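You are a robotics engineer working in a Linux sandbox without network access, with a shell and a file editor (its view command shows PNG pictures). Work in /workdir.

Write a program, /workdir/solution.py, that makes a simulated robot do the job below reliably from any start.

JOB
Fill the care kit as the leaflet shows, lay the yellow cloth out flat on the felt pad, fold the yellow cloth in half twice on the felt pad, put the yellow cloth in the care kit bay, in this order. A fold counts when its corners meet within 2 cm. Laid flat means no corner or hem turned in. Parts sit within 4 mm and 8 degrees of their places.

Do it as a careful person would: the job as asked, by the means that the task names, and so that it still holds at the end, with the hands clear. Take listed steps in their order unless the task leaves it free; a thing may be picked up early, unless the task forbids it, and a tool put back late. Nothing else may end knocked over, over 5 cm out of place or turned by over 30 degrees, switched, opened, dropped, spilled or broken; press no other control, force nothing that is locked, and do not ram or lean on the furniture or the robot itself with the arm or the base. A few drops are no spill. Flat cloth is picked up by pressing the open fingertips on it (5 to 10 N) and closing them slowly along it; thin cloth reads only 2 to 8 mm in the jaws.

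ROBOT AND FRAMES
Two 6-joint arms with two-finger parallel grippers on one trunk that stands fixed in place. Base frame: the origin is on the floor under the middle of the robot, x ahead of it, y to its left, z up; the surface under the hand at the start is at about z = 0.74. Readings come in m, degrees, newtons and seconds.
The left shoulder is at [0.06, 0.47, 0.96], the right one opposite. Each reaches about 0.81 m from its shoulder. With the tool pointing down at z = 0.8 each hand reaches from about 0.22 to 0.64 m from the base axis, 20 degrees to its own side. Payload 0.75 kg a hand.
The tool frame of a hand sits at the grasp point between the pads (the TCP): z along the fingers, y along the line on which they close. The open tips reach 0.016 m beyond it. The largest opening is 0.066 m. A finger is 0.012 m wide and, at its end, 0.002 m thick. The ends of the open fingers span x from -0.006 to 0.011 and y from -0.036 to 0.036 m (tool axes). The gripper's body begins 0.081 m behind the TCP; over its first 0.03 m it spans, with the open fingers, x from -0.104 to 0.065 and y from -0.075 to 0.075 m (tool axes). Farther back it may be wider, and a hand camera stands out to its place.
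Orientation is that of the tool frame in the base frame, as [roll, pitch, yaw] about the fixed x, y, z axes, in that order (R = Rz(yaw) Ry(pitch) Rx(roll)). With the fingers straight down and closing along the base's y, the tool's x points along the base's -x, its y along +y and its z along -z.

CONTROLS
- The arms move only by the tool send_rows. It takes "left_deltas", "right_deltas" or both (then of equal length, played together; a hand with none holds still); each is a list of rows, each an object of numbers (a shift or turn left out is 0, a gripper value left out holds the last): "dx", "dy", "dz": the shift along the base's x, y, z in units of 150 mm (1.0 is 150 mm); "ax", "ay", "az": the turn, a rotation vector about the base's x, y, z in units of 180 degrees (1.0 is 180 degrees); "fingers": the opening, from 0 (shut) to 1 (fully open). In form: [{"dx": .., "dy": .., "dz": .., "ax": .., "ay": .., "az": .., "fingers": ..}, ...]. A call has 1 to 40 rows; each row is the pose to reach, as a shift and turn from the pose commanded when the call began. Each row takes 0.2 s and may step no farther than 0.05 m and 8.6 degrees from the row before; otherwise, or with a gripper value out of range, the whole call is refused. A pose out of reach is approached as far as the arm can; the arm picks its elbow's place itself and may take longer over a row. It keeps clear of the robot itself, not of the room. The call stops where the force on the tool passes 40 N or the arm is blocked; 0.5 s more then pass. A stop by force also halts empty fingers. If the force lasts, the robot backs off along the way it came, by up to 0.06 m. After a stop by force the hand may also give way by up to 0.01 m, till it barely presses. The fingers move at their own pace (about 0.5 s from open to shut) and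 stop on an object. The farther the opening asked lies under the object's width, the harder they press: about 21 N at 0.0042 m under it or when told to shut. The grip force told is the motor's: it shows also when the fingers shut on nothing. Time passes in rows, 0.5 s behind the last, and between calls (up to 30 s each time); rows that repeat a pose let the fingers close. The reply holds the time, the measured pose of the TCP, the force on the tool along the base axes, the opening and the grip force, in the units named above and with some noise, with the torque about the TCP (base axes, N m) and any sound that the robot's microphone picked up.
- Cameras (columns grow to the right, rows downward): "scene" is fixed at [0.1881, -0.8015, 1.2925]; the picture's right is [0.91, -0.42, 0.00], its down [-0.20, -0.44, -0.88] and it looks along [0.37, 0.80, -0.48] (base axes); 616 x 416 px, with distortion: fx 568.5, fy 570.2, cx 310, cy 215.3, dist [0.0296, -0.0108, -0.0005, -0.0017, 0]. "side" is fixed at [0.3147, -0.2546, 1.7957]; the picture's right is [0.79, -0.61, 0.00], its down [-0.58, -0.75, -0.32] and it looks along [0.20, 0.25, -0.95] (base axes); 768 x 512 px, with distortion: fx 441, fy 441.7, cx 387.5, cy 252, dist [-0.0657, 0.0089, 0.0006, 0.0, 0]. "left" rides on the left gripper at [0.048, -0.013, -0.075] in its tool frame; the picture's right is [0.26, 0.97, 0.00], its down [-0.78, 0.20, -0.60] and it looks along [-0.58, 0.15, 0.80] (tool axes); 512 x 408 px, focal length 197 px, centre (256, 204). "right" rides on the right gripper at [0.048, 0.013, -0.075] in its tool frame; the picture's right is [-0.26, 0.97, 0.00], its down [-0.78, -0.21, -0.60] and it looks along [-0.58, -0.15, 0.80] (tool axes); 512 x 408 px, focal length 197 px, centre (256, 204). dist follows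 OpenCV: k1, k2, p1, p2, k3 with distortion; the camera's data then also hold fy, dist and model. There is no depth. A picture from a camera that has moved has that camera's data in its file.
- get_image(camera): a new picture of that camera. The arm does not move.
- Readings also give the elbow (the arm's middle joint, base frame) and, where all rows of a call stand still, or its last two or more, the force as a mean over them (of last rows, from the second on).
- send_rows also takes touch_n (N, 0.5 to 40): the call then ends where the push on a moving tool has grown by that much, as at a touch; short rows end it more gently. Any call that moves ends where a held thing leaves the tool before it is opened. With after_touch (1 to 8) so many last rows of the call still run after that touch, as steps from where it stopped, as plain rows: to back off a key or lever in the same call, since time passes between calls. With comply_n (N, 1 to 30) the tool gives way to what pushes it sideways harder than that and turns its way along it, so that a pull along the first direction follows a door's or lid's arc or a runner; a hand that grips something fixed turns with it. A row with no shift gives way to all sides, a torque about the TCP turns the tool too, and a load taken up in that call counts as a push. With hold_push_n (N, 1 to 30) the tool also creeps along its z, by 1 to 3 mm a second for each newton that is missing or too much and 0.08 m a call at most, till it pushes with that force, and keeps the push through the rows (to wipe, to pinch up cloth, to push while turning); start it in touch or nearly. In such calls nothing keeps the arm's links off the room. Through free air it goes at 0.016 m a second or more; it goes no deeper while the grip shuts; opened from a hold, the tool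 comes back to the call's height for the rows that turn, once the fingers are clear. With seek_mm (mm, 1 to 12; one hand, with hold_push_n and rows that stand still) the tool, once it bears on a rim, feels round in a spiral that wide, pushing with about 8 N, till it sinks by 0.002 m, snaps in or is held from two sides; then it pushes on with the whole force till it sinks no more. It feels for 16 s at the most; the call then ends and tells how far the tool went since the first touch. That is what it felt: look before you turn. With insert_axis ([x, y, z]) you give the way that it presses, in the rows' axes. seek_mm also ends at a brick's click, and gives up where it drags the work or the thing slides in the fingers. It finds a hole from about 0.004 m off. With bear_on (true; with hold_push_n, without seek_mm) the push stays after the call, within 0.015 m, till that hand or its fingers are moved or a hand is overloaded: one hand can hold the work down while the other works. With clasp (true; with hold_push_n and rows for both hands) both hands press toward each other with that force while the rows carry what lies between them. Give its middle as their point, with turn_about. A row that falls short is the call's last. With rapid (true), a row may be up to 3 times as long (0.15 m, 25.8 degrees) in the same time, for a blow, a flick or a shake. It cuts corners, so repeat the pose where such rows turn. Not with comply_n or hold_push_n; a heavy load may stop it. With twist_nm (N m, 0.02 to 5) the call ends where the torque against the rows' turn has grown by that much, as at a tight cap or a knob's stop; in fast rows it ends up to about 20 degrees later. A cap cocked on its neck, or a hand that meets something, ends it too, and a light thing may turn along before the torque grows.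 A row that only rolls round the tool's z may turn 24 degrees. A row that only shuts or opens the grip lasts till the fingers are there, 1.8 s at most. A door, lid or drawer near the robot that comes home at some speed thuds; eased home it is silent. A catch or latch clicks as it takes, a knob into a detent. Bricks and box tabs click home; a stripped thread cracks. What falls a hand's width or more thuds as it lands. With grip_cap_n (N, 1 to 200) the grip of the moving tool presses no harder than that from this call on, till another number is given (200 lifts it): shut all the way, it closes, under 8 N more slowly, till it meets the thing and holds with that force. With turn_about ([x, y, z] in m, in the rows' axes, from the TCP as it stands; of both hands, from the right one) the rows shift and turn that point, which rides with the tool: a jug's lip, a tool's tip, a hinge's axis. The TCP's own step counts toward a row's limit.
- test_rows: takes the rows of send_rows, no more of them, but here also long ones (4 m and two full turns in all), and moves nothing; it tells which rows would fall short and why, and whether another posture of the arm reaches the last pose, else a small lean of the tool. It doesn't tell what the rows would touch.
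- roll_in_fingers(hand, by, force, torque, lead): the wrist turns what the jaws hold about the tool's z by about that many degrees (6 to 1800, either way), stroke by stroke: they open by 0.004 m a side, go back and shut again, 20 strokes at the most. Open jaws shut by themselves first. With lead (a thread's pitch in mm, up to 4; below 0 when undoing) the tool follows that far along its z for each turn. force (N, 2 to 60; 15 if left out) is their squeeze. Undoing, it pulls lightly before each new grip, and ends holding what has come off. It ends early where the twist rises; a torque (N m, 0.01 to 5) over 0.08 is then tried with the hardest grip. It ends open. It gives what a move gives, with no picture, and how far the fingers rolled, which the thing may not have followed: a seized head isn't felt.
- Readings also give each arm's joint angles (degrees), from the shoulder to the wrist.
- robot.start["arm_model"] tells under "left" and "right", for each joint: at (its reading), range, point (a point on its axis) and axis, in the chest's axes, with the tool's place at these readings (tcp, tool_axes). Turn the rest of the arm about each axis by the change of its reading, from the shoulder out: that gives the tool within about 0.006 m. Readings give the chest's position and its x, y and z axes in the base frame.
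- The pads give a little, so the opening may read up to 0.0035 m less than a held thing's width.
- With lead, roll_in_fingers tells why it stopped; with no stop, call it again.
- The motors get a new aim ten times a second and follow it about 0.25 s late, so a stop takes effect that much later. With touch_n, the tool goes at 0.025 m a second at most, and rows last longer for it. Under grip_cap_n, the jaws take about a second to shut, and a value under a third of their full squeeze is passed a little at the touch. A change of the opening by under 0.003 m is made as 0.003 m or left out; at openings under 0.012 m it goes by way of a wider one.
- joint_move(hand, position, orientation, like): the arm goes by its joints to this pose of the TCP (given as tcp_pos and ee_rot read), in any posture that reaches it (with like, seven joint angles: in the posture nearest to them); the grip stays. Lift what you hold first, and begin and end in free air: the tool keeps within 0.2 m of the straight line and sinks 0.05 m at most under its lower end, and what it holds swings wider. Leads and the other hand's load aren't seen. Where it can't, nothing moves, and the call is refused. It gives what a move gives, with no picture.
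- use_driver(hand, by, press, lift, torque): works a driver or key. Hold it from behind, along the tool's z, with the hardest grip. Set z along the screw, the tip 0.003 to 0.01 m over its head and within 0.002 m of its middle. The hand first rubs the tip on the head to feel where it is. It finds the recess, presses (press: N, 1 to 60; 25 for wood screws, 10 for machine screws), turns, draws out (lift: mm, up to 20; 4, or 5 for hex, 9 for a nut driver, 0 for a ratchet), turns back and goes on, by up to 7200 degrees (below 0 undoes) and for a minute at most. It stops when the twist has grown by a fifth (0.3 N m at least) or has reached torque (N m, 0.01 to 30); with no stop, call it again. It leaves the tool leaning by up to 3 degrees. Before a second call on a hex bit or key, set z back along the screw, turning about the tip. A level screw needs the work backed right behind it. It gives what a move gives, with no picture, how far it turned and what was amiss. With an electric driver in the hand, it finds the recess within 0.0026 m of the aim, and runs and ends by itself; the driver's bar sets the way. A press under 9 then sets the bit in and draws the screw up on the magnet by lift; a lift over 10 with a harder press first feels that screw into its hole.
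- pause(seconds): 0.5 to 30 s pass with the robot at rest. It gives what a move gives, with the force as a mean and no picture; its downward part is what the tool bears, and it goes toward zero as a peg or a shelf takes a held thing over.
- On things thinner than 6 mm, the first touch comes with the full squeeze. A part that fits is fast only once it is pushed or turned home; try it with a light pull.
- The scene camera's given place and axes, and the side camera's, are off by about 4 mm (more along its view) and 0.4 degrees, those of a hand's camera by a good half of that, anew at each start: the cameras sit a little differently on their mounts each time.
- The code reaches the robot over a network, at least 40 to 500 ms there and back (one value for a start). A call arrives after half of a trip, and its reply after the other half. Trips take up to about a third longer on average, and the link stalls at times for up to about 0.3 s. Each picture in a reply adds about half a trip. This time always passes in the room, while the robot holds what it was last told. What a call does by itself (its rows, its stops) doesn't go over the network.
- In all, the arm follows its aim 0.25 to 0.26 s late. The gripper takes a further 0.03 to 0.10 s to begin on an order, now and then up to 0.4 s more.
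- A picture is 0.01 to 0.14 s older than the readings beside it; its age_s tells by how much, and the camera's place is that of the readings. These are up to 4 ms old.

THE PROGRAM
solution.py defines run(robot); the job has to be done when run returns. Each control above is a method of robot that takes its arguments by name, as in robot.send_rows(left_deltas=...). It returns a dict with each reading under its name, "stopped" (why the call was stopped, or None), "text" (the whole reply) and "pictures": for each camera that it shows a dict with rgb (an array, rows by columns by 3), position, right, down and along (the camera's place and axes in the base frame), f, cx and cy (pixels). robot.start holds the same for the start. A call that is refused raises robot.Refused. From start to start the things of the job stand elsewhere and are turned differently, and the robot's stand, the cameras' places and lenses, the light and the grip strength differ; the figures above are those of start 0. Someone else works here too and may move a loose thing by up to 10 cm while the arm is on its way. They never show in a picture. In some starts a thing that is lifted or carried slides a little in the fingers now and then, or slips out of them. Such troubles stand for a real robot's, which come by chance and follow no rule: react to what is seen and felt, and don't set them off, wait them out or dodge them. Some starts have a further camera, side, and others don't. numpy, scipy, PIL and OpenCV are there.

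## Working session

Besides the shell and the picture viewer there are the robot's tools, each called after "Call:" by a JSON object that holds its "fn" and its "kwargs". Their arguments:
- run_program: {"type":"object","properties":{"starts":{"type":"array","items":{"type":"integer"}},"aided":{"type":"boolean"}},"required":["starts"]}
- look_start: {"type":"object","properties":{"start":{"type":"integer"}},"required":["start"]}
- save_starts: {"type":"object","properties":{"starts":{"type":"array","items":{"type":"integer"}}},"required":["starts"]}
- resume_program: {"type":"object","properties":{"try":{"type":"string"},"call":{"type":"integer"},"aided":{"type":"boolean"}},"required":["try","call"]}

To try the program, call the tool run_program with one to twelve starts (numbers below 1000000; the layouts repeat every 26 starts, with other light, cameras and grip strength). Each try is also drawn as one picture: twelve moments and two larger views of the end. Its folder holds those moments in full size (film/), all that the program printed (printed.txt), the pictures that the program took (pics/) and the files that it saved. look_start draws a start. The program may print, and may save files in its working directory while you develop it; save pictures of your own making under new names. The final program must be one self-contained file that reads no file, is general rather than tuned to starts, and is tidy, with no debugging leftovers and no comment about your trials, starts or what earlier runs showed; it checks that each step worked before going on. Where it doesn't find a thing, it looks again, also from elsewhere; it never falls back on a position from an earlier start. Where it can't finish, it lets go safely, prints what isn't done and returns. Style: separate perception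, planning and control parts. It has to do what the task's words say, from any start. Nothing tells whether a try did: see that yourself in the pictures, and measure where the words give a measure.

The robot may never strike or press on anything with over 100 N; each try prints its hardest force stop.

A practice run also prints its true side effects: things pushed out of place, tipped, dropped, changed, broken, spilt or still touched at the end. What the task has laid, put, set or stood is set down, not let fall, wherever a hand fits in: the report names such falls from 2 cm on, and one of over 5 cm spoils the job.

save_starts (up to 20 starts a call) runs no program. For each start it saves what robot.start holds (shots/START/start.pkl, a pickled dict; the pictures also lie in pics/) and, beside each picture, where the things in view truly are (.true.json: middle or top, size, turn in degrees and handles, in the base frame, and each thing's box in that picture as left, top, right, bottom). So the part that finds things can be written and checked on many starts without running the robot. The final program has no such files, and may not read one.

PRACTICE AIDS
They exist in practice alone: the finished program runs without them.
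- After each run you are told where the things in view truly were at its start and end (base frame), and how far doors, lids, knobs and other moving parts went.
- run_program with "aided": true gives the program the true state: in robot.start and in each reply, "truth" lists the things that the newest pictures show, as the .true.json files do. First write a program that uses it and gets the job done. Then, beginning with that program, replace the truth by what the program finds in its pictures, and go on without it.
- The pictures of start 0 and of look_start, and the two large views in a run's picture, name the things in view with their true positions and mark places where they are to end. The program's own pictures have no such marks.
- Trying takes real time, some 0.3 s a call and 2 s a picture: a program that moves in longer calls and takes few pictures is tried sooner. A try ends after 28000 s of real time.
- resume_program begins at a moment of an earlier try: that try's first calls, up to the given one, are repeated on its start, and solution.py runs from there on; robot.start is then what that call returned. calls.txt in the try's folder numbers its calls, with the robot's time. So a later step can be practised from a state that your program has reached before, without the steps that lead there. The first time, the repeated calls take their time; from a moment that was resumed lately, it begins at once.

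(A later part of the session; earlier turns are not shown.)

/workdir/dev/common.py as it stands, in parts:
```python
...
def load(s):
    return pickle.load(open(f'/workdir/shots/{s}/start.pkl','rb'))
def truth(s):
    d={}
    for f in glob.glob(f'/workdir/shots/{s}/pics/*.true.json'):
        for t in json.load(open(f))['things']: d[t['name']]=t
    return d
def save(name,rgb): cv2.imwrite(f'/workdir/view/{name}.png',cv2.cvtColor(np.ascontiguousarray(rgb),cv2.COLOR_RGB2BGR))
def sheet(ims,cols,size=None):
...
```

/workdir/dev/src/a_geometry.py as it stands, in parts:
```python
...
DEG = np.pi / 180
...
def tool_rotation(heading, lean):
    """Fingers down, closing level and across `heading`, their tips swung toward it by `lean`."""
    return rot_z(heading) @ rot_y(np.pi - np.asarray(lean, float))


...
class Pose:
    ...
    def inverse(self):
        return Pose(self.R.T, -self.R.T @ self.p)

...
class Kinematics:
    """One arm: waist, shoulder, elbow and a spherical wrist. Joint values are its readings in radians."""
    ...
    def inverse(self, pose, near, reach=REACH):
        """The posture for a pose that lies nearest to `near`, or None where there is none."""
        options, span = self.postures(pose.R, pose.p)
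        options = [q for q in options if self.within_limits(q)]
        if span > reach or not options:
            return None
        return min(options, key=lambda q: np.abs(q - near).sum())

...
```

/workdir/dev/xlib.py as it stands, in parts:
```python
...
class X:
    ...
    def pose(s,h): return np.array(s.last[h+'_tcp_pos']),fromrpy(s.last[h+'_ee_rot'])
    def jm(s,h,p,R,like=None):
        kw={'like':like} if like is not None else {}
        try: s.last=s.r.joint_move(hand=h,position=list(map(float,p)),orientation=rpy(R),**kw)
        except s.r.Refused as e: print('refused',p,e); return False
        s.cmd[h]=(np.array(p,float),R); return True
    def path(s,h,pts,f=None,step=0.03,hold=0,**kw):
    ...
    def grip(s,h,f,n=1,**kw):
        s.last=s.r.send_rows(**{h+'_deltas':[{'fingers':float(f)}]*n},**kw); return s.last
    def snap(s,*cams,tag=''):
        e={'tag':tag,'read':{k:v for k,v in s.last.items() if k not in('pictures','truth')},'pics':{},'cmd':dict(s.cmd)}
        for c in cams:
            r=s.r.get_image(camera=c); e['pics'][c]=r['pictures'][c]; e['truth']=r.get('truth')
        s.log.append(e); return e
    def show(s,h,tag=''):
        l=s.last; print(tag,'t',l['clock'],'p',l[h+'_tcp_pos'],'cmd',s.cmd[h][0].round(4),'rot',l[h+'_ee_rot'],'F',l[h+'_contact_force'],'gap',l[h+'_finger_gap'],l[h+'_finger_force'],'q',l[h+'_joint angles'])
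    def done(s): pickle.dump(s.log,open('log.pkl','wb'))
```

```bash
cd /workdir; ls; ls dev dev/src runs; cat dev/src/a_geometry.py; cat dev/xlib.py; cat dev/common.py; cat solution.py
```

```text
dev
pics
runs
shots
solution.py
start0
view
dev:
__pycache__
common.py
src
t1.py
t2.py
t3.py
t4.py
t5.py
t6.py
t7.py
t8.py
t9.py
v5.pkl
xlib.py

dev/src:
__pycache__
a_geometry.py

runs:
003_start0
005_start5
006_start5
007_start1
007_start2
007_start3
008_start2
009_start5
import itertools
from dataclasses import dataclass, field

import cv2
import numpy as np
from scipy import ndimage
from scipy.spatial.transform import Rotation

# ======================================================================================
# Geometry and kinematics
# ======================================================================================

UP = np.array([0.0, 0.0, 1.0])
DEG = np.pi / 180


def unit(v):
    v = np.asarray(v, float)
    return v / (np.linalg.norm(v, axis=-1, keepdims=True) + 1e-12)


def wrap(angle, period=2 * np.pi):
    return (angle + period / 2) % period - period / 2


def _plane_turn(angle, i, j):
    angle = np.asarray(angle, float)
    R = np.zeros(angle.shape + (3, 3))
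    R[..., 3 - i - j, 3 - i - j] = 1
    R[..., i, i] = R[..., j, j] = np.cos(angle)
    R[..., j, i] = np.sin(angle)
    R[..., i, j] = -np.sin(angle)
    return R


def rot_y(angle):
    return _plane_turn(angle, 2, 0)


def rot_z(angle):
    return _plane_turn(angle, 0, 1)


def rot_exp(vector):
    return Rotation.from_rotvec(vector).as_matrix()


def rot_log(R):
    return Rotation.from_matrix(R).as_rotvec()


def heading_vector(angle):
    return np.array([np.cos(angle), np.sin(angle), 0.0])


def tool_rotation(heading, lean):
    """Fingers down, closing level and across `heading`, their tips swung toward it by `lean`."""
    return rot_z(heading) @ rot_y(np.pi - np.asarray(lean, float))


@dataclass
class Pose:
    R: np.ndarray
    p: np.ndarray

    def __matmul__(self, other):
        return Pose(self.R @ other.R, self.R @ other.p + self.p)

    def inverse(self):
        return Pose(self.R.T, -self.R.T @ self.p)

    def apply(self, points):
        return np.asarray(points) @ self.R.T + self.p

    def local(self, points):
        return (np.asarray(points) - self.p) @ self.R

    def shifted(self, shift):
        return Pose(self.R, self.p + shift)

    def raised(self, height):
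        return self.shifted(UP * height)

    def nudged(self, step):
        """Turned about its own origin by step[:3] and shifted by step[3:], in the parent's axes."""
        return Pose(rot_exp(step[:3]) @ self.R, self.p + step[3:])

    def step_to(self, other):
        return np.r_[rot_log(other.R @ self.R.T), other.p - self.p]

    @property
    def yaw(self):
        return np.arctan2(self.R[1, 0], self.R[0, 0])


def upright(x, y, z, yaw=0.0):
    return Pose(rot_z(yaw), np.array([x, y, z], float))


class Kinematics:
    """One arm: waist, shoulder, elbow and a spherical wrist. Joint values are its readings in radians."""

    JOINTS = [0, 1, 3, 4, 5, 6]
    REACH = 0.590

    def __init__(self, model, chest):
        points = np.array(model["point"]) + chest
        self.side = float(np.sign(model["axis"][0][2]))
        self.shoulder = points[1]
        upper = points[3] - points[1]
        self.upper = np.linalg.norm(upper)
        self.fore = np.linalg.norm(points[5] - points[3])
        self.hand = np.linalg.norm(np.array(model["tcp"]) + chest - points[5])
        outward = upper @ heading_vector(self.side * model["at"][0] * DEG)
        self.crook = np.arctan2(outward, upper[2]) - model["at"][1] * DEG
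        self.limits = np.array(model["range"])[self.JOINTS] * DEG

    def chain(self, q):
        """Joint axes, points on them, tool rotation and TCP, for one posture or an array of them."""
        q = np.asarray(q, float)
        waist = rot_z(self.side * q[..., 0])
        upper = waist @ rot_y(q[..., 1] + self.crook)
        fore = waist @ rot_y(q[..., 1] + q[..., 2])
        rolled = fore @ rot_z(self.side * q[..., 3])
        tool = rolled @ rot_y(q[..., 4]) @ rot_z(self.side * q[..., 5])
        elbow = self.shoulder + self.upper * upper[..., 2]
        wrist = elbow + self.fore * fore[..., 2]
        shoulder = np.broadcast_to(self.shoulder, elbow.shape)
        axes = [self.side * waist[..., 2], waist[..., 1], waist[..., 1],
                self.side * fore[..., 2], rolled[..., 1], self.side * tool[..., 2]]
        points = [shoulder, shoulder, elbow, wrist, wrist, wrist]
        return np.stack(axes, -2), np.stack(points, -2), tool, wrist + self.hand * tool[..., 2]

    def forward(self, q):
        return Pose(*self.chain(q)[2:])

    def jacobian(self, q):
        axes, points, _, tcp = self.chain(q)
        return np.vstack([axes.T, np.cross(axes, tcp - points).T])

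    def postures(self, R, p):
        """Both elbow-up postures for tool poses, shape (..., 2, 6), and the wrist's distance from the shoulder."""
        w = p - self.hand * R[..., 2] - self.shoulder
        azimuth = np.arctan2(w[..., 1], w[..., 0])
        span = np.linalg.norm(w, axis=-1)
        cosine = (span ** 2 - self.upper ** 2 - self.fore ** 2) / (2 * self.upper * self.fore)
        bend = np.arccos(np.clip(cosine, -1, 1))
        upper = np.arctan2(np.hypot(w[..., 0], w[..., 1]), w[..., 2]) - np.arctan2(
            self.fore * np.sin(bend), self.upper + self.fore * np.cos(bend))
        M = np.swapaxes(rot_z(azimuth) @ rot_y(upper + bend), -1, -2) @ R
        pitch = np.arccos(np.clip(M[..., 2, 2], -1, 1))
        roll = np.arctan2(M[..., 1, 2], M[..., 0, 2])
        spin = np.arctan2(M[..., 2, 1], -M[..., 2, 0])
        arm = [self.side * azimuth, upper - self.crook, bend + self.crook]
        plain = np.stack(arm + [self.side * roll, pitch, self.side * spin], -1)
        flipped = np.stack(arm + [wrap(self.side * roll + np.pi), -pitch, wrap(self.side * spin + np.pi)], -1)
        return np.stack([plain, flipped], -2), span

    def within_limits(self, q, margin=4 * DEG):
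        return np.all((q > self.limits[:, 0] + margin) & (q < self.limits[:, 1] - margin), axis=-1)

    def inverse(self, pose, near, reach=REACH):
        """The posture for a pose that lies nearest to `near`, or None where there is none."""
        options, span = self.postures(pose.R, pose.p)
        options = [q for q in options if self.within_limits(q)]
        if span > reach or not options:
            return None
        return min(options, key=lambda q: np.abs(q - near).sum())

    def gravity_torque(self, q):
        axes, points, _, tcp = self.chain(q)
        links = [(0.8, (points[1] + points[2]) / 2, 2), (0.75, (points[2] + points[3]) / 2, 3),
                 (0.6, (points[3] + tcp) / 2, 6)]
        torque = np.zeros(6)
        for mass, centre, carriers in links:
            torque[:carriers] -= 9.81 * mass * (axes * np.cross(centre - points, UP)).sum(1)[:carriers]
        return torque
"""experiment helpers (development only)"""
import numpy as np, pickle, time
from scipy.spatial.transform import Rotation as Rot
def toolR(psi,theta):
    t=np.radians(theta)
    R=np.array([[-np.cos(t),0,np.sin(t)],[0,1,0],[-np.sin(t),0,-np.cos(t)]])
    return Rot.from_euler('z',psi,degrees=True).as_matrix()@R
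def rpy(R): return Rot.from_matrix(R).as_euler('xyz',degrees=True).tolist()
def fromrpy(e): return Rot.from_euler('xyz',e,degrees=True).as_matrix()
class X:
    def __init__(s,robot):
        s.r=robot; s.last=robot.start; s.log=[]; s.cmd={}
        if 'left_tcp_pos' not in s.last: s.last=robot.pause(seconds=0.5)
        for h in('left','right'): s.cmd[h]=s.pose(h)
    def pose(s,h): return np.array(s.last[h+'_tcp_pos']),fromrpy(s.last[h+'_ee_rot'])
    def jm(s,h,p,R,like=None):
        kw={'like':like} if like is not None else {}
        try: s.last=s.r.joint_move(hand=h,position=list(map(float,p)),orientation=rpy(R),**kw)
        except s.r.Refused as e: print('refused',p,e); return False
        s.cmd[h]=(np.array(p,float),R); return True
    def path(s,h,pts,f=None,step=0.03,hold=0,**kw):
        p0,R0=s.cmd[h]; rows=[]; a,A=p0,R0
        for p,R in pts:
            p=np.array(p,float); R=A if R is None else R
            w=Rot.from_matrix(R@A.T).as_rotvec()
            n=int(max(1,np.ceil(np.linalg.norm(p-a)/step),np.ceil(np.degrees(np.linalg.norm(w))/7)))
            for i in range(1,n+1):
                d=(a+(p-a)*i/n-p0)/0.15; v=(Rot.from_rotvec(w*i/n)*Rot.from_matrix(A@R0.T)).as_rotvec()/np.pi
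                rows.append(dict(dx=d[0],dy=d[1],dz=d[2],ax=v[0],ay=v[1],az=v[2]))
            a,A=p,R
        rows+= [dict(rows[-1]) for _ in range(hold)]
        rows=[{k:float(v) for k,v in r.items()} for r in rows]
        if f is not None:
            for r in rows: r['fingers']=f
        s.last=s.r.send_rows(**{h+'_deltas':rows},**kw)
        s.cmd[h]=(a,A)
        if s.last['stopped']: print('STOP',s.last['stopped']); s.cmd[h]=s.pose(h)
        return s.last
    def go(s,h,p,R=None,**kw): return s.path(h,[(p,R)],**kw)
    def rel(s,h,d,**kw): return s.go(h,s.cmd[h][0]+np.array(d),**kw)
    def grip(s,h,f,n=1,**kw):
        s.last=s.r.send_rows(**{h+'_deltas':[{'fingers':float(f)}]*n},**kw); return s.last
    def snap(s,*cams,tag=''):
        e={'tag':tag,'read':{k:v for k,v in s.last.items() if k not in('pictures','truth')},'pics':{},'cmd':dict(s.cmd)}
        for c in cams:
            r=s.r.get_image(camera=c); e['pics'][c]=r['pictures'][c]; e['truth']=r.get('truth')
        s.log.append(e); return e
    def show(s,h,tag=''):
        l=s.last; print(tag,'t',l['clock'],'p',l[h+'_tcp_pos'],'cmd',s.cmd[h][0].round(4),'rot',l[h+'_ee_rot'],'F',l[h+'_contact_force'],'gap',l[h+'_finger_gap'],l[h+'_finger_force'],'q',l[h+'_joint angles'])
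    def done(s): pickle.dump(s.log,open('log.pkl','wb'))
import pickle, json, numpy as np, cv2, glob, os
def load(s):
    return pickle.load(open(f'/workdir/shots/{s}/start.pkl','rb'))
def truth(s):
    d={}
    for f in glob.glob(f'/workdir/shots/{s}/pics/*.true.json'):
        for t in json.load(open(f))['things']: d[t['name']]=t
    return d
def save(name,rgb): cv2.imwrite(f'/workdir/view/{name}.png',cv2.cvtColor(np.ascontiguousarray(rgb),cv2.COLOR_RGB2BGR))
def sheet(ims,cols,size=None):
    if size: ims=[cv2.resize(i,size,interpolation=cv2.INTER_AREA) for i in ims]
    h=max(i.shape[0] for i in ims); w=max(i.shape[1] for i in ims)
    rows=(len(ims)+cols-1)//cols
    out=np.zeros((rows*h,cols*w,3),np.uint8)
    for k,i in enumerate(ims):
        if i.ndim==2: i=np.dstack([i]*3)
        out[(k//cols)*h:(k//cols)*h+i.shape[0],(k%cols)*w:(k%cols)*w+i.shape[1]]=i
    return out
import sys; sys.path.insert(0,'/workdir/dev'); sys.path.insert(0,'/workdir/dev/src')
from xlib import *
from a_geometry import *
def run(robot):
    x=X(robot); h='right'
    K=Kinematics(robot.start['arm_model'][h],np.array([0,0,.96]))
    x.jm('left',[0.35,0.47,1.02],toolR(0,0))
    def jm(h,p,psi,th):
        P=Pose(tool_rotation(psi*DEG,th*DEG),np.array(p)); t=K.inverse(P,np.array([0,0,0,0,1,0]))
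        x.jm(h,P.p,P.R,np.insert(np.degrees(t),2,0).tolist() if h=='right' else None); x.last=robot.pause(seconds=0.5)
    for psi in(52,142,-38,-128):
        jm(h,[0.42,-0.40,0.90],psi,0); x.snap('scene',tag='body')
    jm(h,[0.5,-0.12,0.86],0,0)
    jm(h,[0.62,-0.12,0.9],30,35)
    for f in(1,.8,.6,.4,.2,0):
        x.grip(h,f,n=2); x.snap(h,tag='fing')
    x.grip(h,1)
    x.jm('right',[0.35,-0.47,1.02],toolR(0,0))
    x.jm('left',[0.62,0.2,0.9],toolR(-10,35))
    for f in(1,.6,.2):
        x.grip('left',f,n=2); x.snap('left',tag='fing')
    x.done()
```

View /workdir/start0/pics/000_scene.png

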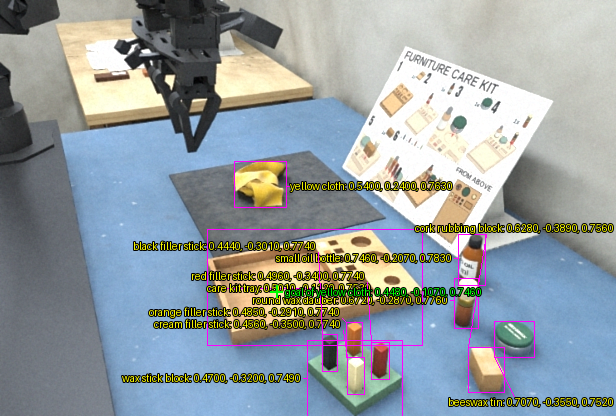

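View /workdir/start0/pics/000_side.png

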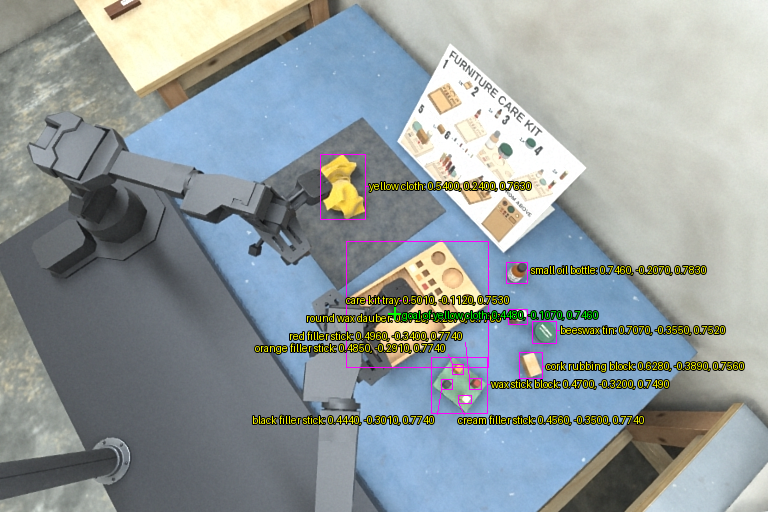

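```bash
cd /workdir; python -c "
import sys; sys.path.insert(0,'dev')
from common import *
import json
t=truth(0)
for k,v in t.items(): print(k, json.dumps(v))
print(json.load(open('shots/0/pics/'+sorted(os.listdir('shots/0/pics'))[2])).keys() if False else os.listdir('shots/0/pics'))
for s in range(26):
    t=truth(s); p=[v for k,v in t.items() if 'pad' in k]; c=t['yellow cloth']; tr=t['care kit tray']
    print(s, [ (x.get('middle') or x.get('top')) for x in p], c.get('middle'), tr.get('middle'))
"; cat dev/t2.py
```

```text
care kit tray {"name": "care kit tray", "centre": [0.501, -0.112, 0.753], "size": [0.192, 0.3, 0.026], "yaw": -95.0, "tilt": 0, "foot_top_z": [0.74, 0.766], "box": [0, 4, 177, 169]}
small oil bottle {"name": "small oil bottle", "centre": [0.746, -0.207, 0.783], "size": [0.034, 0.034, 0.086], "yaw": -114.0, "tilt": 0, "foot_top_z": [0.74, 0.826], "box": [56, 239, 85, 257]}
beeswax tin {"name": "beeswax tin", "centre": [0.707, -0.355, 0.752], "size": [0.051, 0.051, 0.024], "yaw": -89.0, "tilt": 0, "foot_top_z": [0.74, 0.764]}
round wax dauber {"name": "round wax dauber", "centre": [0.672, -0.287, 0.776], "size": [0.027, 0.027, 0.073], "yaw": -94.0, "tilt": 0, "foot_top_z": [0.74, 0.813]}
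cork rubbing block {"name": "cork rubbing block", "centre": [0.628, -0.389, 0.756], "size": [0.05, 0.028, 0.032], "yaw": -110.0, "tilt": 0, "foot_top_z": [0.74, 0.772]}
cream filler stick {"name": "cream filler stick", "centre": [0.456, -0.35, 0.774], "size": [0.014, 0.014, 0.056], "yaw": -77.0, "tilt": 0, "foot_top_z": [0.746, 0.802]}
orange filler stick {"name": "orange filler stick", "centre": [0.485, -0.291, 0.774], "size": [0.014, 0.014, 0.056], "yaw": -77.0, "tilt": 0, "foot_top_z": [0.746, 0.802]}
red filler stick {"name": "red filler stick", "centre": [0.496, -0.34, 0.774], "size": [0.014, 0.014, 0.056], "yaw": -77.0, "tilt": 0, "foot_top_z": [0.746, 0.802]}
black filler stick {"name": "black filler stick", "centre": [0.444, -0.301, 0.774], "size": [0.014, 0.014, 0.056], "yaw": -77.0, "tilt": 0, "foot_top_z": [0.746, 0.802]}
yellow cloth {"name": "yellow cloth", "centre": [0.54, 0.24, 0.763], "corners": [[0.48, 0.21, 0.769], [0.56, 0.159, 0.744], [0.612, 0.332, 0.748], [0.536, 0.326, 0.748]], "top_z": 0.796, "own_corners": [[0.505, 0.229, 0.744], [0.56, 0.159, 0.744], [0.48, 0.21, 0.769], [0.612, 0.332, 0.748]], "lies_open": 0.2, "box": [248, 178, 315, 229]}
felt pad {"name": "felt pad", "top": [0.555, 0.215, 0.743], "size": [0.37, 0.35], "yaw": -90.0}
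care kit bay {"name": "care kit bay", "top": [0.448, -0.107, 0.746], "size": [0.174, 0.174], "yaw": -95.0}
wax stick block {"name": "wax stick block", "centre": [0.47, -0.32, 0.749], "size": [0.096, 0.08, 0.018], "yaw": -77.0, "tilt": 0, "foot_top_z": [0.74, 0.758]}
['000_scene.png', '000_left.json', '000_left.png', '000_side.true.json', '000_scene.json', '000_scene.true.json', '000_right.true.json', '000_right.png', '000_left.true.json', '000_side.json', '000_right.json', '000_side.png']
0 [[0.555, 0.215, 0.743]] None None
1 [[0.555, 0.165, 0.743]] None None
2 [[0.555, 0.265, 0.743]] None None
3 [[0.555, 0.365, 0.743]] None None
4 [[0.555, 0.265, 0.743]] None None
5 [[0.555, 0.215, 0.743]] None None
6 [[0.555, 0.165, 0.743]] None None
7 [[0.555, 0.165, 0.743]] None None
8 [[0.555, 0.265, 0.743]] None None
9 [[0.555, 0.365, 0.743]] None None
10 [[0.555, 0.265, 0.743]] None None
11 [[0.555, 0.215, 0.743]] None None
12 [[0.555, 0.215, 0.743]] None None
13 [[0.605, 0.215, 0.743]] None None
14 [[0.555, 0.265, 0.743]] None None
15 [[0.555, 0.165, 0.743]] None None
16 [[0.555, 0.265, 0.743]] None None
17 [[0.555, 0.165, 0.743]] None None
18 [] None None
19 [] None None
20 [[0.555, 0.265, 0.743]] None None
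21 [[0.555, 0.265, 0.743]] None None
22 [[0.555, 0.215, 0.743]] None None
23 [[0.555, 0.165, 0.743]] None None
24 [[0.555, 0.165, 0.743]] None None
25 [[0.555, 0.165, 0.743]] None None
from common import *
from scipy.spatial.transform import Rotation as Rot
from scipy.optimize import least_squares
import sys
H=.026
PAR=dict(L=.3,W=.192,bu=.117,bv=.062,br=.018,tu=.117,tv=.002,tr=.0265,du=.117,dv=-.06,dr=.013,su=.0685,sv=.0736,sp=.027,ss=.016,wu=.0485,wl=.012,ww=.016,cu=.0652,cv=-.0567,cl=.03,cw=.052,bayu=-.054,bayl=.174,bayw=.174)
def rect(cu,cv,l,w,n):
    P=[];N=[]
    for ax in(0,1):
        for s in(-1,1):
            m=max(2,int(n*(PAR_W(l,w,ax))))
            t=(np.arange(m)+.5)/m-.5
            t=t*(1-.003/(w if ax==0 else l))
            if ax==0: P+= [np.c_[np.full(m,cu+s*l/2),cv+t*w]]; N+=[np.tile([s,0],(m,1))]
            else: P+=[np.c_[cu+t*l,np.full(m,cv+s*w/2)]]; N+=[np.tile([0,s],(m,1))]
    return np.vstack(P),np.vstack(N).astype(float)
def PAR_W(l,w,ax): return 1
def circ(cu,cv,r,n):
    a=np.arange(n)*2*np.pi/n; N=np.c_[np.cos(a),np.sin(a)]; return [cu,cv]+r*N,N
def model(p):
    out=[]
    lum=[.5,.4,.1]
    P,N=rect(0,0,p['L'],p['W'],40); out.append((P,-N,[1,0,-.3]))
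    P,N=rect(p['bayu'],0,p['bayl'],p['bayw'],24); out.append((P,N,lum))
    P,N=rect(p['cu'],p['cv'],p['cl'],p['cw'],10); out.append((P,N,lum))
    for k in 'btd': out.append((*circ(p[k+'u'],p[k+'v'],p[k+'r'],32),lum))
    for i,w in enumerate([[0,-.5,-.5],[0,.3,.7],[0,.8,.2],[.7,.3,0]]):
        out.append((*rect(p['su'],p['sv']-i*p['sp'],p['ss'],p['ss'],4),lum))
        out.append((*rect(p['wu'],p['sv']-i*p['sp'],p['wl'],p['ww'],4),w))
    P=np.vstack([o[0] for o in out]); N=np.vstack([o[1] for o in out]); Wt=np.vstack([np.tile(o[2],(len(o[0]),1)) for o in out])
    return np.c_[P,np.full(len(P),H)],np.c_[N,0*N[:,0]],Wt
def proj(P,R,C,p):
    Q=(P-C)@R; z=np.maximum(Q[...,2],1e-3)
    return np.stack([Q[...,0]/z*p['f']+p['cx'],Q[...,1]/z*p['f']+p['cy']],-1),Q[...,2]
def samp(im,uv):
    sh=uv.shape[:-1]; uv=uv.reshape(-1,2).astype(np.float32); n=len(uv); m=-n%1000
    uv=np.vstack([uv,np.zeros((m,2),np.float32)]).reshape(-1,1000,2)
    o=cv2.remap(im,uv,None,cv2.INTER_LINEAR,borderMode=cv2.BORDER_REPLICATE)
    return o.reshape(n+m,-1)[:n].reshape(*sh,-1)
def fmask(rgb):
    d=(cv2.GaussianBlur(rgb,(0,0),1).max(2)<52).astype(np.uint8)
    n,l=cv2.connectedComponents(d); keep=set(l[-3,:])|set(l[250:,0])|set(l[150:,-1]); keep.discard(0)
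    return cv2.dilate(np.isin(l,list(keep)).astype(np.uint8),np.ones((9,9)))
def geom(P,N,R,C,p):
    uv,z=proj(P,R,C,p); T=np.cross(N,[0,0,1.])
    t=proj(P+T*1e-4,R,C,p)[0]-uv; t/=np.linalg.norm(t,axis=-1,keepdims=True)+1e-12
    n=np.stack([-t[...,1],t[...,0]],-1); s=np.sign(((proj(P+N*1e-4,R,C,p)[0]-uv)*n).sum(-1,keepdims=True))
    ok=(z>.02)&(uv[...,0]>3)&(uv[...,0]<508)&(uv[...,1]>3)&(uv[...,1]<404)
    return uv,n*s,t,ok
def cem(p,R,C,M,mask,rng):
    P,N,W=[m[::2] for m in M]; im=p['rgb'].astype(np.float32)
    mu=np.zeros(6); cov=np.diag(np.array([.05,.05,.04,.012,.012,.015])**2)
    for it in range(14):
        sg=max(1.,5*.8**it); b=cv2.GaussianBlur(im,(0,0),sg)
        x=rng.multivariate_normal(mu,cov,600)
        Rs=Rot.from_rotvec(x[:,:3]).as_matrix()@R
        uv,n,t,ok=geom(P[None],N[None],Rs,(C+x[:,3:])[:,None],p)
        g=((samp(b,uv+n*sg)-samp(b,uv-n*sg))*W).sum(-1)
        ok&=samp(mask,uv)[...,0]==0
        sc=(np.tanh(g/25)*ok).sum(1)
        e=x[np.argsort(-sc)[:50]]; mu=e.mean(0); cov=.7*np.cov(e.T)+.3*cov
    return Rot.from_rotvec(mu[:3]).as_matrix()@R,C+mu[3:]
def measure(p,R,C,M,mask,rad):
    P,N,W=M; uv,n,t,ok=geom(P,N,R,C,p); ok&=samp(mask,uv)[...,0]==0
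    s=np.arange(-rad-1,rad+1.01,.5); im=p['rgb'].astype(np.float32)
    pr=sum(samp(im,uv[:,None]+s[None,:,None]*n[:,None]+k*t[:,None]) for k in(-1,0,1))/3
    pr=(pr*W[:,None]).sum(-1); g=pr[:,3:]-pr[:,:-3]; sm=(s[3:]+s[:-3])/2
    i=np.argmax(g[:,1:-1]*np.exp(-.5*(sm[1:-1]/rad)**2),1)+1; k=np.arange(len(P))
    a,b,c=g[k,i-1],g[k,i],g[k,i+1]; off=sm[i]+.25*(a-c)/np.minimum(a-2*b+c,-1e-6)
    ok&=(b>10)&(b>=a)&(b>=c)
    return uv+off[:,None]*n,n,ok
def refine(p,R,C,M,mask):
    for rad in(5,3,2,2):
        q,n,ok=measure(p,R,C,M,mask,rad)
        f=lambda x:((proj(M[0][ok],Rot.from_rotvec(x[:3]).as_matrix()@R,C+x[3:],p)[0]-q[ok])*n[ok]).sum(1)
        r=least_squares(f,np.zeros(6),loss='cauchy',f_scale=rad*.2,x_scale=[1,1,1,.2,.2,.2]); R=Rot.from_rotvec(r.x[:3]).as_matrix()@R; C=C+r.x[3:]
    return R,C,(q,n,ok),r.fun
if __name__=='__main__':
    L=pickle.load(open('../runs/005_start5/log.pkl','rb'))
    Rt=Rot.from_euler('z',-3,degrees=True).as_matrix(); O=np.array([.518,-.095,.74])
    M=model(PAR); rng=np.random.default_rng(0); V=[]; ims=[]
    for e in L:
        p=e['pics'][e['tag']]; R0=Rt.T@np.array([p['right'],p['down'],p['along']]).T; C0=Rt.T@(p['position']-O)
        mask=fmask(p['rgb']); best=None
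        for k in range(3):
            R,C=cem(p,R0,C0,M,mask,rng); R,C,m,res=refine(p,R,C,M,mask)
            sc=(abs(res)<.5).sum()
            if best is None or sc>best[0]: best=(sc,R,C,m,res)
        sc,R,C,m,res=best
        tcp=np.array(e['read'][e['tag']+'_tcp_pos']); dR=Rt@R@R0.T@Rt.T
        print(sc,len(res),np.median(abs(res)).round(2),'dC',((Rt@(C-C0))*1000).round(1),'dR',np.degrees(Rot.from_matrix(dR).as_rotvec()).round(2),'dTCP',((Rt@C+O+dR@(tcp-p['position'])-tcp)*1000).round(1),e['read'][e['tag']+'_joint angles'])
        V.append((p,R,C,m)); im=p['rgb'].copy()
        for u in proj(M[0],R,C,p)[0][m[2]]: cv2.circle(im,tuple(int(round(a)) for a in u),0,(0,255,0),-1)
        ims.append(im)
    save('a',sheet(ims[:8],4))
    keys=[k for k in PAR if k not in('L','W')]
    def f(x):
        par=dict(PAR); par.update({k:PAR[k]+x[i] for i,k in enumerate(keys)}); P=model(par)[0]; out=[]
        for j,(p,R,C,(q,n,ok)) in enumerate(V):
            y=x[len(keys)+6*j:][:6]
            out.append(((proj(P[ok],Rot.from_rotvec(y[:3]).as_matrix()@R,C+y[3:],p)[0]-q[ok])*n[ok]).sum(1))
        return np.concatenate(out)
    r=least_squares(f,np.zeros(len(keys)+6*len(V)),loss='cauchy',f_scale=.3,x_scale='jac')
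    print({k:round((PAR[k]+r.x[i])*1000,2) for i,k in enumerate(keys)},np.median(abs(r.fun)))
    pickle.dump([(R,C) for p,R,C,m in V],open('v5.pkl','wb'))
```

```bash
cd /workdir; cat > dev/y.py <<'EOF'
"""second experiment helper (development only)"""
import sys; sys.path.insert(0,'/workdir/dev'); sys.path.insert(0,'/workdir/dev/src')
from xlib import *
from a_geometry import *
import pickle
MODEL=pickle.load(open('/workdir/shots/0/start.pkl','rb'))['arm_model']
class Y(X):
    def __init__(s,robot):
        super().__init__(robot); s.K={h:Kinematics(MODEL[h],np.array([0,0,.96])) for h in('left','right')}
    def q(s,h): return np.delete(np.array(s.last[h+'_joint angles']),2)*DEG
    def j(s,h,p,psi,th,wait=True):
        P=Pose(tool_rotation(psi*DEG,th*DEG),np.array(p,float)); t=s.K[h].inverse(P,s.q(h),.6)
        if t is None: print('unreachable',h,p,psi,th); return
        s.jm(h,P.p,P.R,np.insert(np.degrees(t),2,0).tolist())
        if wait: s.last=s.r.pause(seconds=0.5)
    def cloth(s,*cams,tag=''):
        e=s.snap(*cams,tag=tag)
        for t in e.get('truth') or []:
            if t['name']=='yellow cloth': print(tag,{k:v for k,v in t.items() if k not in('name','box')}); return t
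EOF
cat > solution.py <<'EOF'
import sys; sys.path.insert(0,'/workdir/dev')
from y import *
def run(robot):
    x=Y(robot); h='left'
    x.j('right',[0.35,-0.47,1.02],0,0)
    for p,psi,th in(([.50,.24,.90],-25,0),([.56,.24,.88],-25,0),([.54,.24,.85],65,0),([.54,.24,.85],-115,0),([.54,.24,.85],155,0),([.48,.27,.82],-25,30)):
        x.j(h,p,psi,th); x.cloth(h,tag='look')
    x.j(h,[.35,.47,1.02],0,0); x.cloth('scene','side')
    x.done()
EOF
```

```text
(no output)
```

Call:
{"fn": "run_program", "kwargs": {"starts": [0], "aided": true}}

```text
start 0: the program ran to its end; ended at 22 s after 22 calls; force stops 0; side effects: none; picture: runs/010_start0/film.png
truly, at the start (base frame, m): care kit tray middle [0.501, -0.112, 0.753], turned -95.0 degrees; small oil bottle middle [0.746, -0.207, 0.783], turned -114.0 degrees; beeswax tin middle [0.707, -0.355, 0.752], turned -89.0 degrees; round wax dauber middle [0.672, -0.287, 0.776], turned -94.0 degrees; cork rubbing block middle [0.628, -0.389, 0.756], turned -110.0 degrees; cream filler stick middle [0.456, -0.35, 0.774], turned -77.0 degrees; orange filler stick middle [0.485, -0.291, 0.774], turned -77.0 degrees; red filler stick middle [0.496, -0.34, 0.774], turned -77.0 degrees; black filler stick middle [0.444, -0.301, 0.774], turned -77.0 degrees; yellow cloth middle [0.54, 0.24, 0.763], its own corners [[0.505, 0.229, 0.744], [0.56, 0.159, 0.744], [0.48, 0.21, 0.769], [0.612, 0.332, 0.748]], 20% lying open; felt pad top [0.555, 0.215, 0.743], turned -90.0 degrees; care kit bay top [0.448, -0.107, 0.746], turned -95.0 degrees; wax stick block middle [0.47, -0.32, 0.749], turned -77.0 degrees
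truly, at the end (base frame, m): care kit tray middle [0.501, -0.112, 0.753], turned -95.0 degrees; small oil bottle middle [0.746, -0.207, 0.783], turned -114.0 degrees; beeswax tin middle [0.707, -0.355, 0.752], turned -89.0 degrees; round wax dauber middle [0.672, -0.287, 0.776], turned -94.0 degrees; cork rubbing block middle [0.628, -0.389, 0.756], turned -110.0 degrees; cream filler stick middle [0.456, -0.35, 0.774], turned -77.0 degrees; orange filler stick middle [0.485, -0.291, 0.774], turned -77.0 degrees; red filler stick middle [0.496, -0.34, 0.774], turned -77.0 degrees; black filler stick middle [0.444, -0.301, 0.774], turned -77.0 degrees; yellow cloth middle [0.54, 0.24, 0.763], its own corners [[0.505, 0.229, 0.744], [0.56, 0.159, 0.744], [0.48, 0.21, 0.769], [0.612, 0.332, 0.748]], 20% lying open; felt pad top [0.555, 0.215, 0.743], turned -90.0 degrees; care kit bay top [0.448, -0.107, 0.746], turned -95.0 degrees; wax stick block middle [0.47, -0.32, 0.749], turned -77.0 degrees
look {'centre': [0.54, 0.24, 0.763], 'corners': [[0.48, 0.21, 0.769], [0.56, 0.159, 0.744], [0.612, 0.332, 0.748], [0.536, 0.326, 0.748]], 'top_z': 0.796, 'own_corners': [[0.505, 0.229, 0.744], [0.56, 0.159, 0.744], [0.48, 0.21, 0.769], [0.612, 0.332, 0.748]], 'lies_open': 0.2}
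look {'centre': [0.54, 0.24, 0.763], 'corners': [[0.48, 0.21, 0.769], [0.56, 0.159, 0.744], [0.612, 0.332, 0.748], [0.536, 0.326, 0.748]], 'top_z': 0.796, 'own_corners': [[0.505, 0.229, 0.744], [0.56, 0.159, 0.744], [0.48, 0.21, 0.769], [0.612, 0.332, 0.748]], 'lies_open': 0.2}
look {'centre': [0.54, 0.24, 0.763], 'corners': [[0.48, 0.21, 0.769], [0.56, 0.159, 0.744], [0.612, 0.332, 0.748], [0.536, 0.326, 0.748]], 'top_z': 0.796, 'own_corners': [[0.505, 0.229, 0.744], [0.56, 0.159, 0.744], [0.48, 0.21, 0.769], [0.612, 0.332, 0.748]], 'lies_open': 0.2}
look {'centre': [0.54, 0.24, 0.763], 'corners': [[0.48, 0.21, 0.769], [0.56, 0.159, 0.744], [0.612, 0.332, 0.748], [0.536, 0.326, 0.748]], 'top_z': 0.796, 'own_corners': [[0.505, 0.229, 0.744], [0.56, 0.159, 0.744], [0.48, 0.21, 0.769], [0.612, 0.332, 0.748]], 'lies_open': 0.2}
unreachable left [0.54, 0.24, 0.85] 155 0
look {'centre': [0.54, 0.24, 0.763], 'corners': [[0.48, 0.21, 0.769], [0.56, 0.159, 0.744], [0.612, 0.332, 0.748], [0.536, 0.326, 0.748]], 'top_z': 0.796, 'own_corners': [[0.505, 0.229, 0.744], [0.56, 0.159, 0.744], [0.48, 0.21, 0.769], [0.612, 0.332, 0.748]], 'lies_open': 0.2}
look {'centre': [0.54, 0.24, 0.763], 'corners': [[0.48, 0.21, 0.769], [0.56, 0.159, 0.744], [0.612, 0.332, 0.748], [0.536, 0.326, 0.748]], 'top_z': 0.796, 'own_corners': [[0.505, 0.229, 0.744], [0.56, 0.159, 0.744], [0.48, 0.21, 0.769], [0.612, 0.332, 0.748]], 'lies_open': 0.2}
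 {'centre': [0.54, 0.24, 0.763], 'corners': [[0.48, 0.21, 0.769], [0.56, 0.159, 0.744], [0.612, 0.332, 0.748], [0.536, 0.326, 0.748]], 'top_z': 0.796, 'own_corners': [[0.505, 0.229, 0.744], [0.56, 0.159, 0.744], [0.48, 0.21, 0.769], [0.612, 0.332, 0.748]], 'lies_open': 0.2}
```

```bash
cd /workdir/dev; python -c "
from common import *
L=pickle.load(open('../runs/010_start0/log.pkl','rb'))
ims=[e['pics']['left']['rgb'] for e in L if 'left' in e['pics']]
s=L[-1]['pics']['side']['rgb'][130:260,270:433]; c=L[-1]['pics']['scene']['rgb'][130:240,190:328]
ims=[ims[0],ims[2],ims[3],ims[5],cv2.resize(s,(512,408),interpolation=cv2.INTER_CUBIC),cv2.resize(c,(512,408),interpolation=cv2.INTER_CUBIC)]
save('a',sheet(ims,3))"
```

```text
(no output)
```

View /workdir/view/a.png

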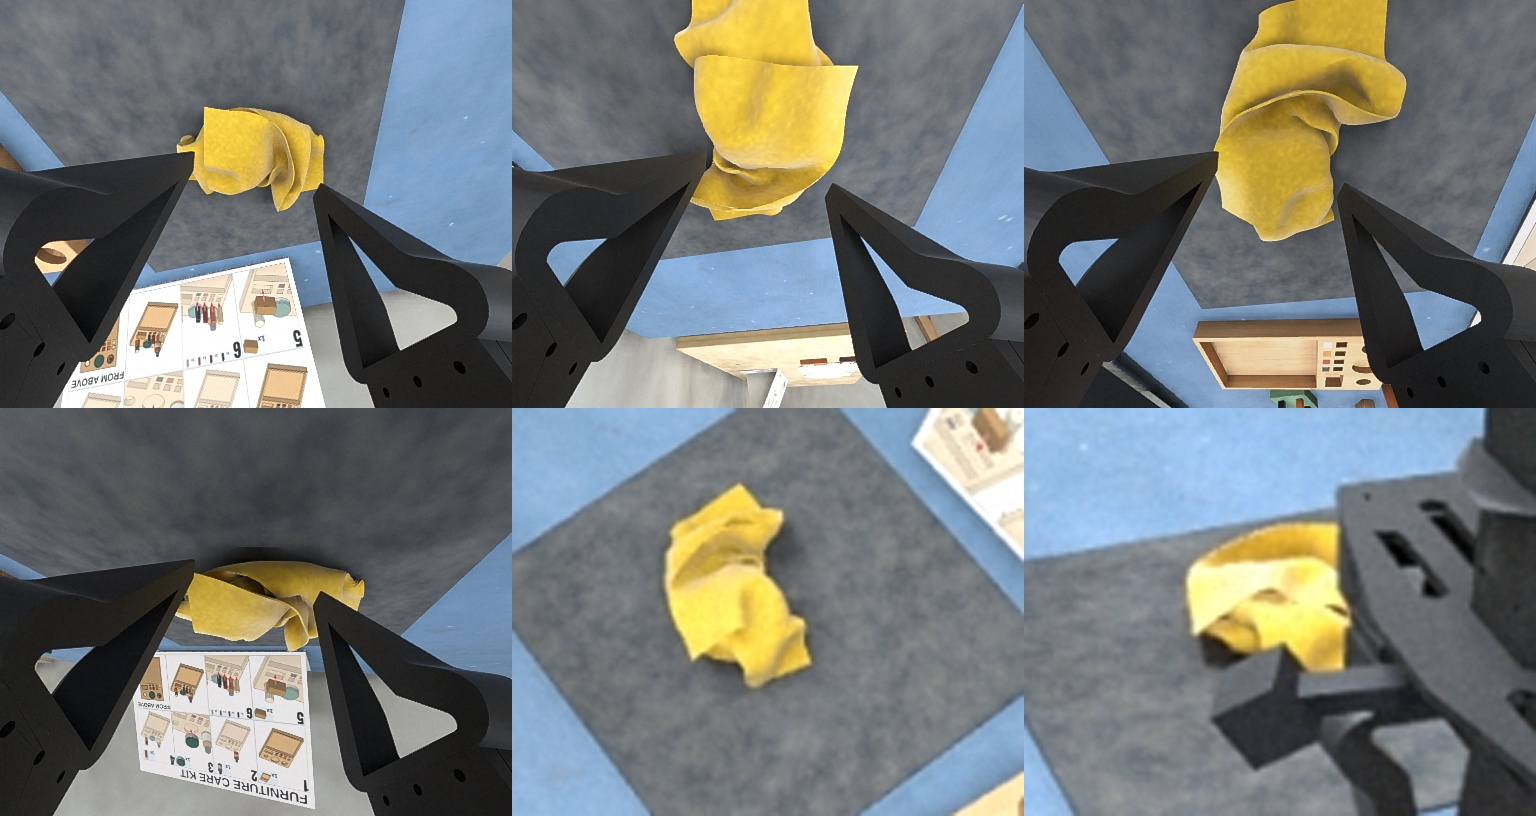

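```bash
cd /workdir; cat >> dev/y.py <<'EOF'
    def pinch(s,h,xy,psi,th=0,f=.6,z=.757,push=6):
        s.grip(h,f); s.j(h,[*xy,z+.06],psi,th,wait=False); s.go(h,[*xy,z],step=.02,hold=1); s.show(h,'down')
        rows=[{'fingers':float(f)}]*5+[{'fingers':float(v)} for v in np.linspace(f,0,9)[1:]]+[{'fingers':0.}]*2
        s.last=s.r.send_rows(**{h+'_deltas':rows},hold_push_n=push); s.show(h,'pinched'); print(s.last['text'][:300])
        s.cmd[h]=s.pose(h)
EOF
cat > solution.py <<'EOF'
import sys; sys.path.insert(0,'/workdir/dev')
from y import *
def run(robot):
    x=Y(robot); h='left'
    x.j('right',[0.40,-0.10,0.95],50,45)
    x.pinch(h,[.595,.322],30,f=.7)
    x.cloth(h,'side','right',tag='pinch')
    for z in(.85,.95,1.05,1.15):
        x.go(h,[.55,.25,z],hold=2); x.show(h); x.cloth(h,'side','right',tag='up')
    x.done()
EOF
cat > dev/sh.py <<'EOF'
import sys; from common import *
L=pickle.load(open(sorted(glob.glob('/workdir/runs/*/log.pkl'))[-1] if sys.argv[1]=='last' else glob.glob(f'/workdir/runs/{sys.argv[1]}*/log.pkl')[0],'rb'))
cams=sys.argv[2].split(','); cols=int(sys.argv[3]); sz=int(sys.argv[4]) if len(sys.argv)>4 else 400
def crop(c,p):
    if c in('left','right'): return p['rgb']
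    R=np.array([p['right'],p['down'],p['along']]); q=R@(np.array([.53,.215,.76 if c=='side' else .85])-p['position']); u=q[:2]/q[2]*p['f']+[p['cx'],p['cy']]; w=.3*p['f']/q[2]
    return cv2.getRectSubPix(p['rgb'],(int(2*w),int(1.6*w)),tuple(map(float,u)))
ims=[]
for i,e in enumerate(L):
    for c in cams:
        if c in e['pics']:
            im=cv2.resize(crop(c,e['pics'][c]),(sz,int(sz*.8)),interpolation=cv2.INTER_CUBIC); cv2.putText(im,f"{i} {e['tag']}",(4,14),0,.45,(255,0,0),1); ims.append(im)
save('a',sheet(ims,cols))
EOF
```

```text
(no output)
```

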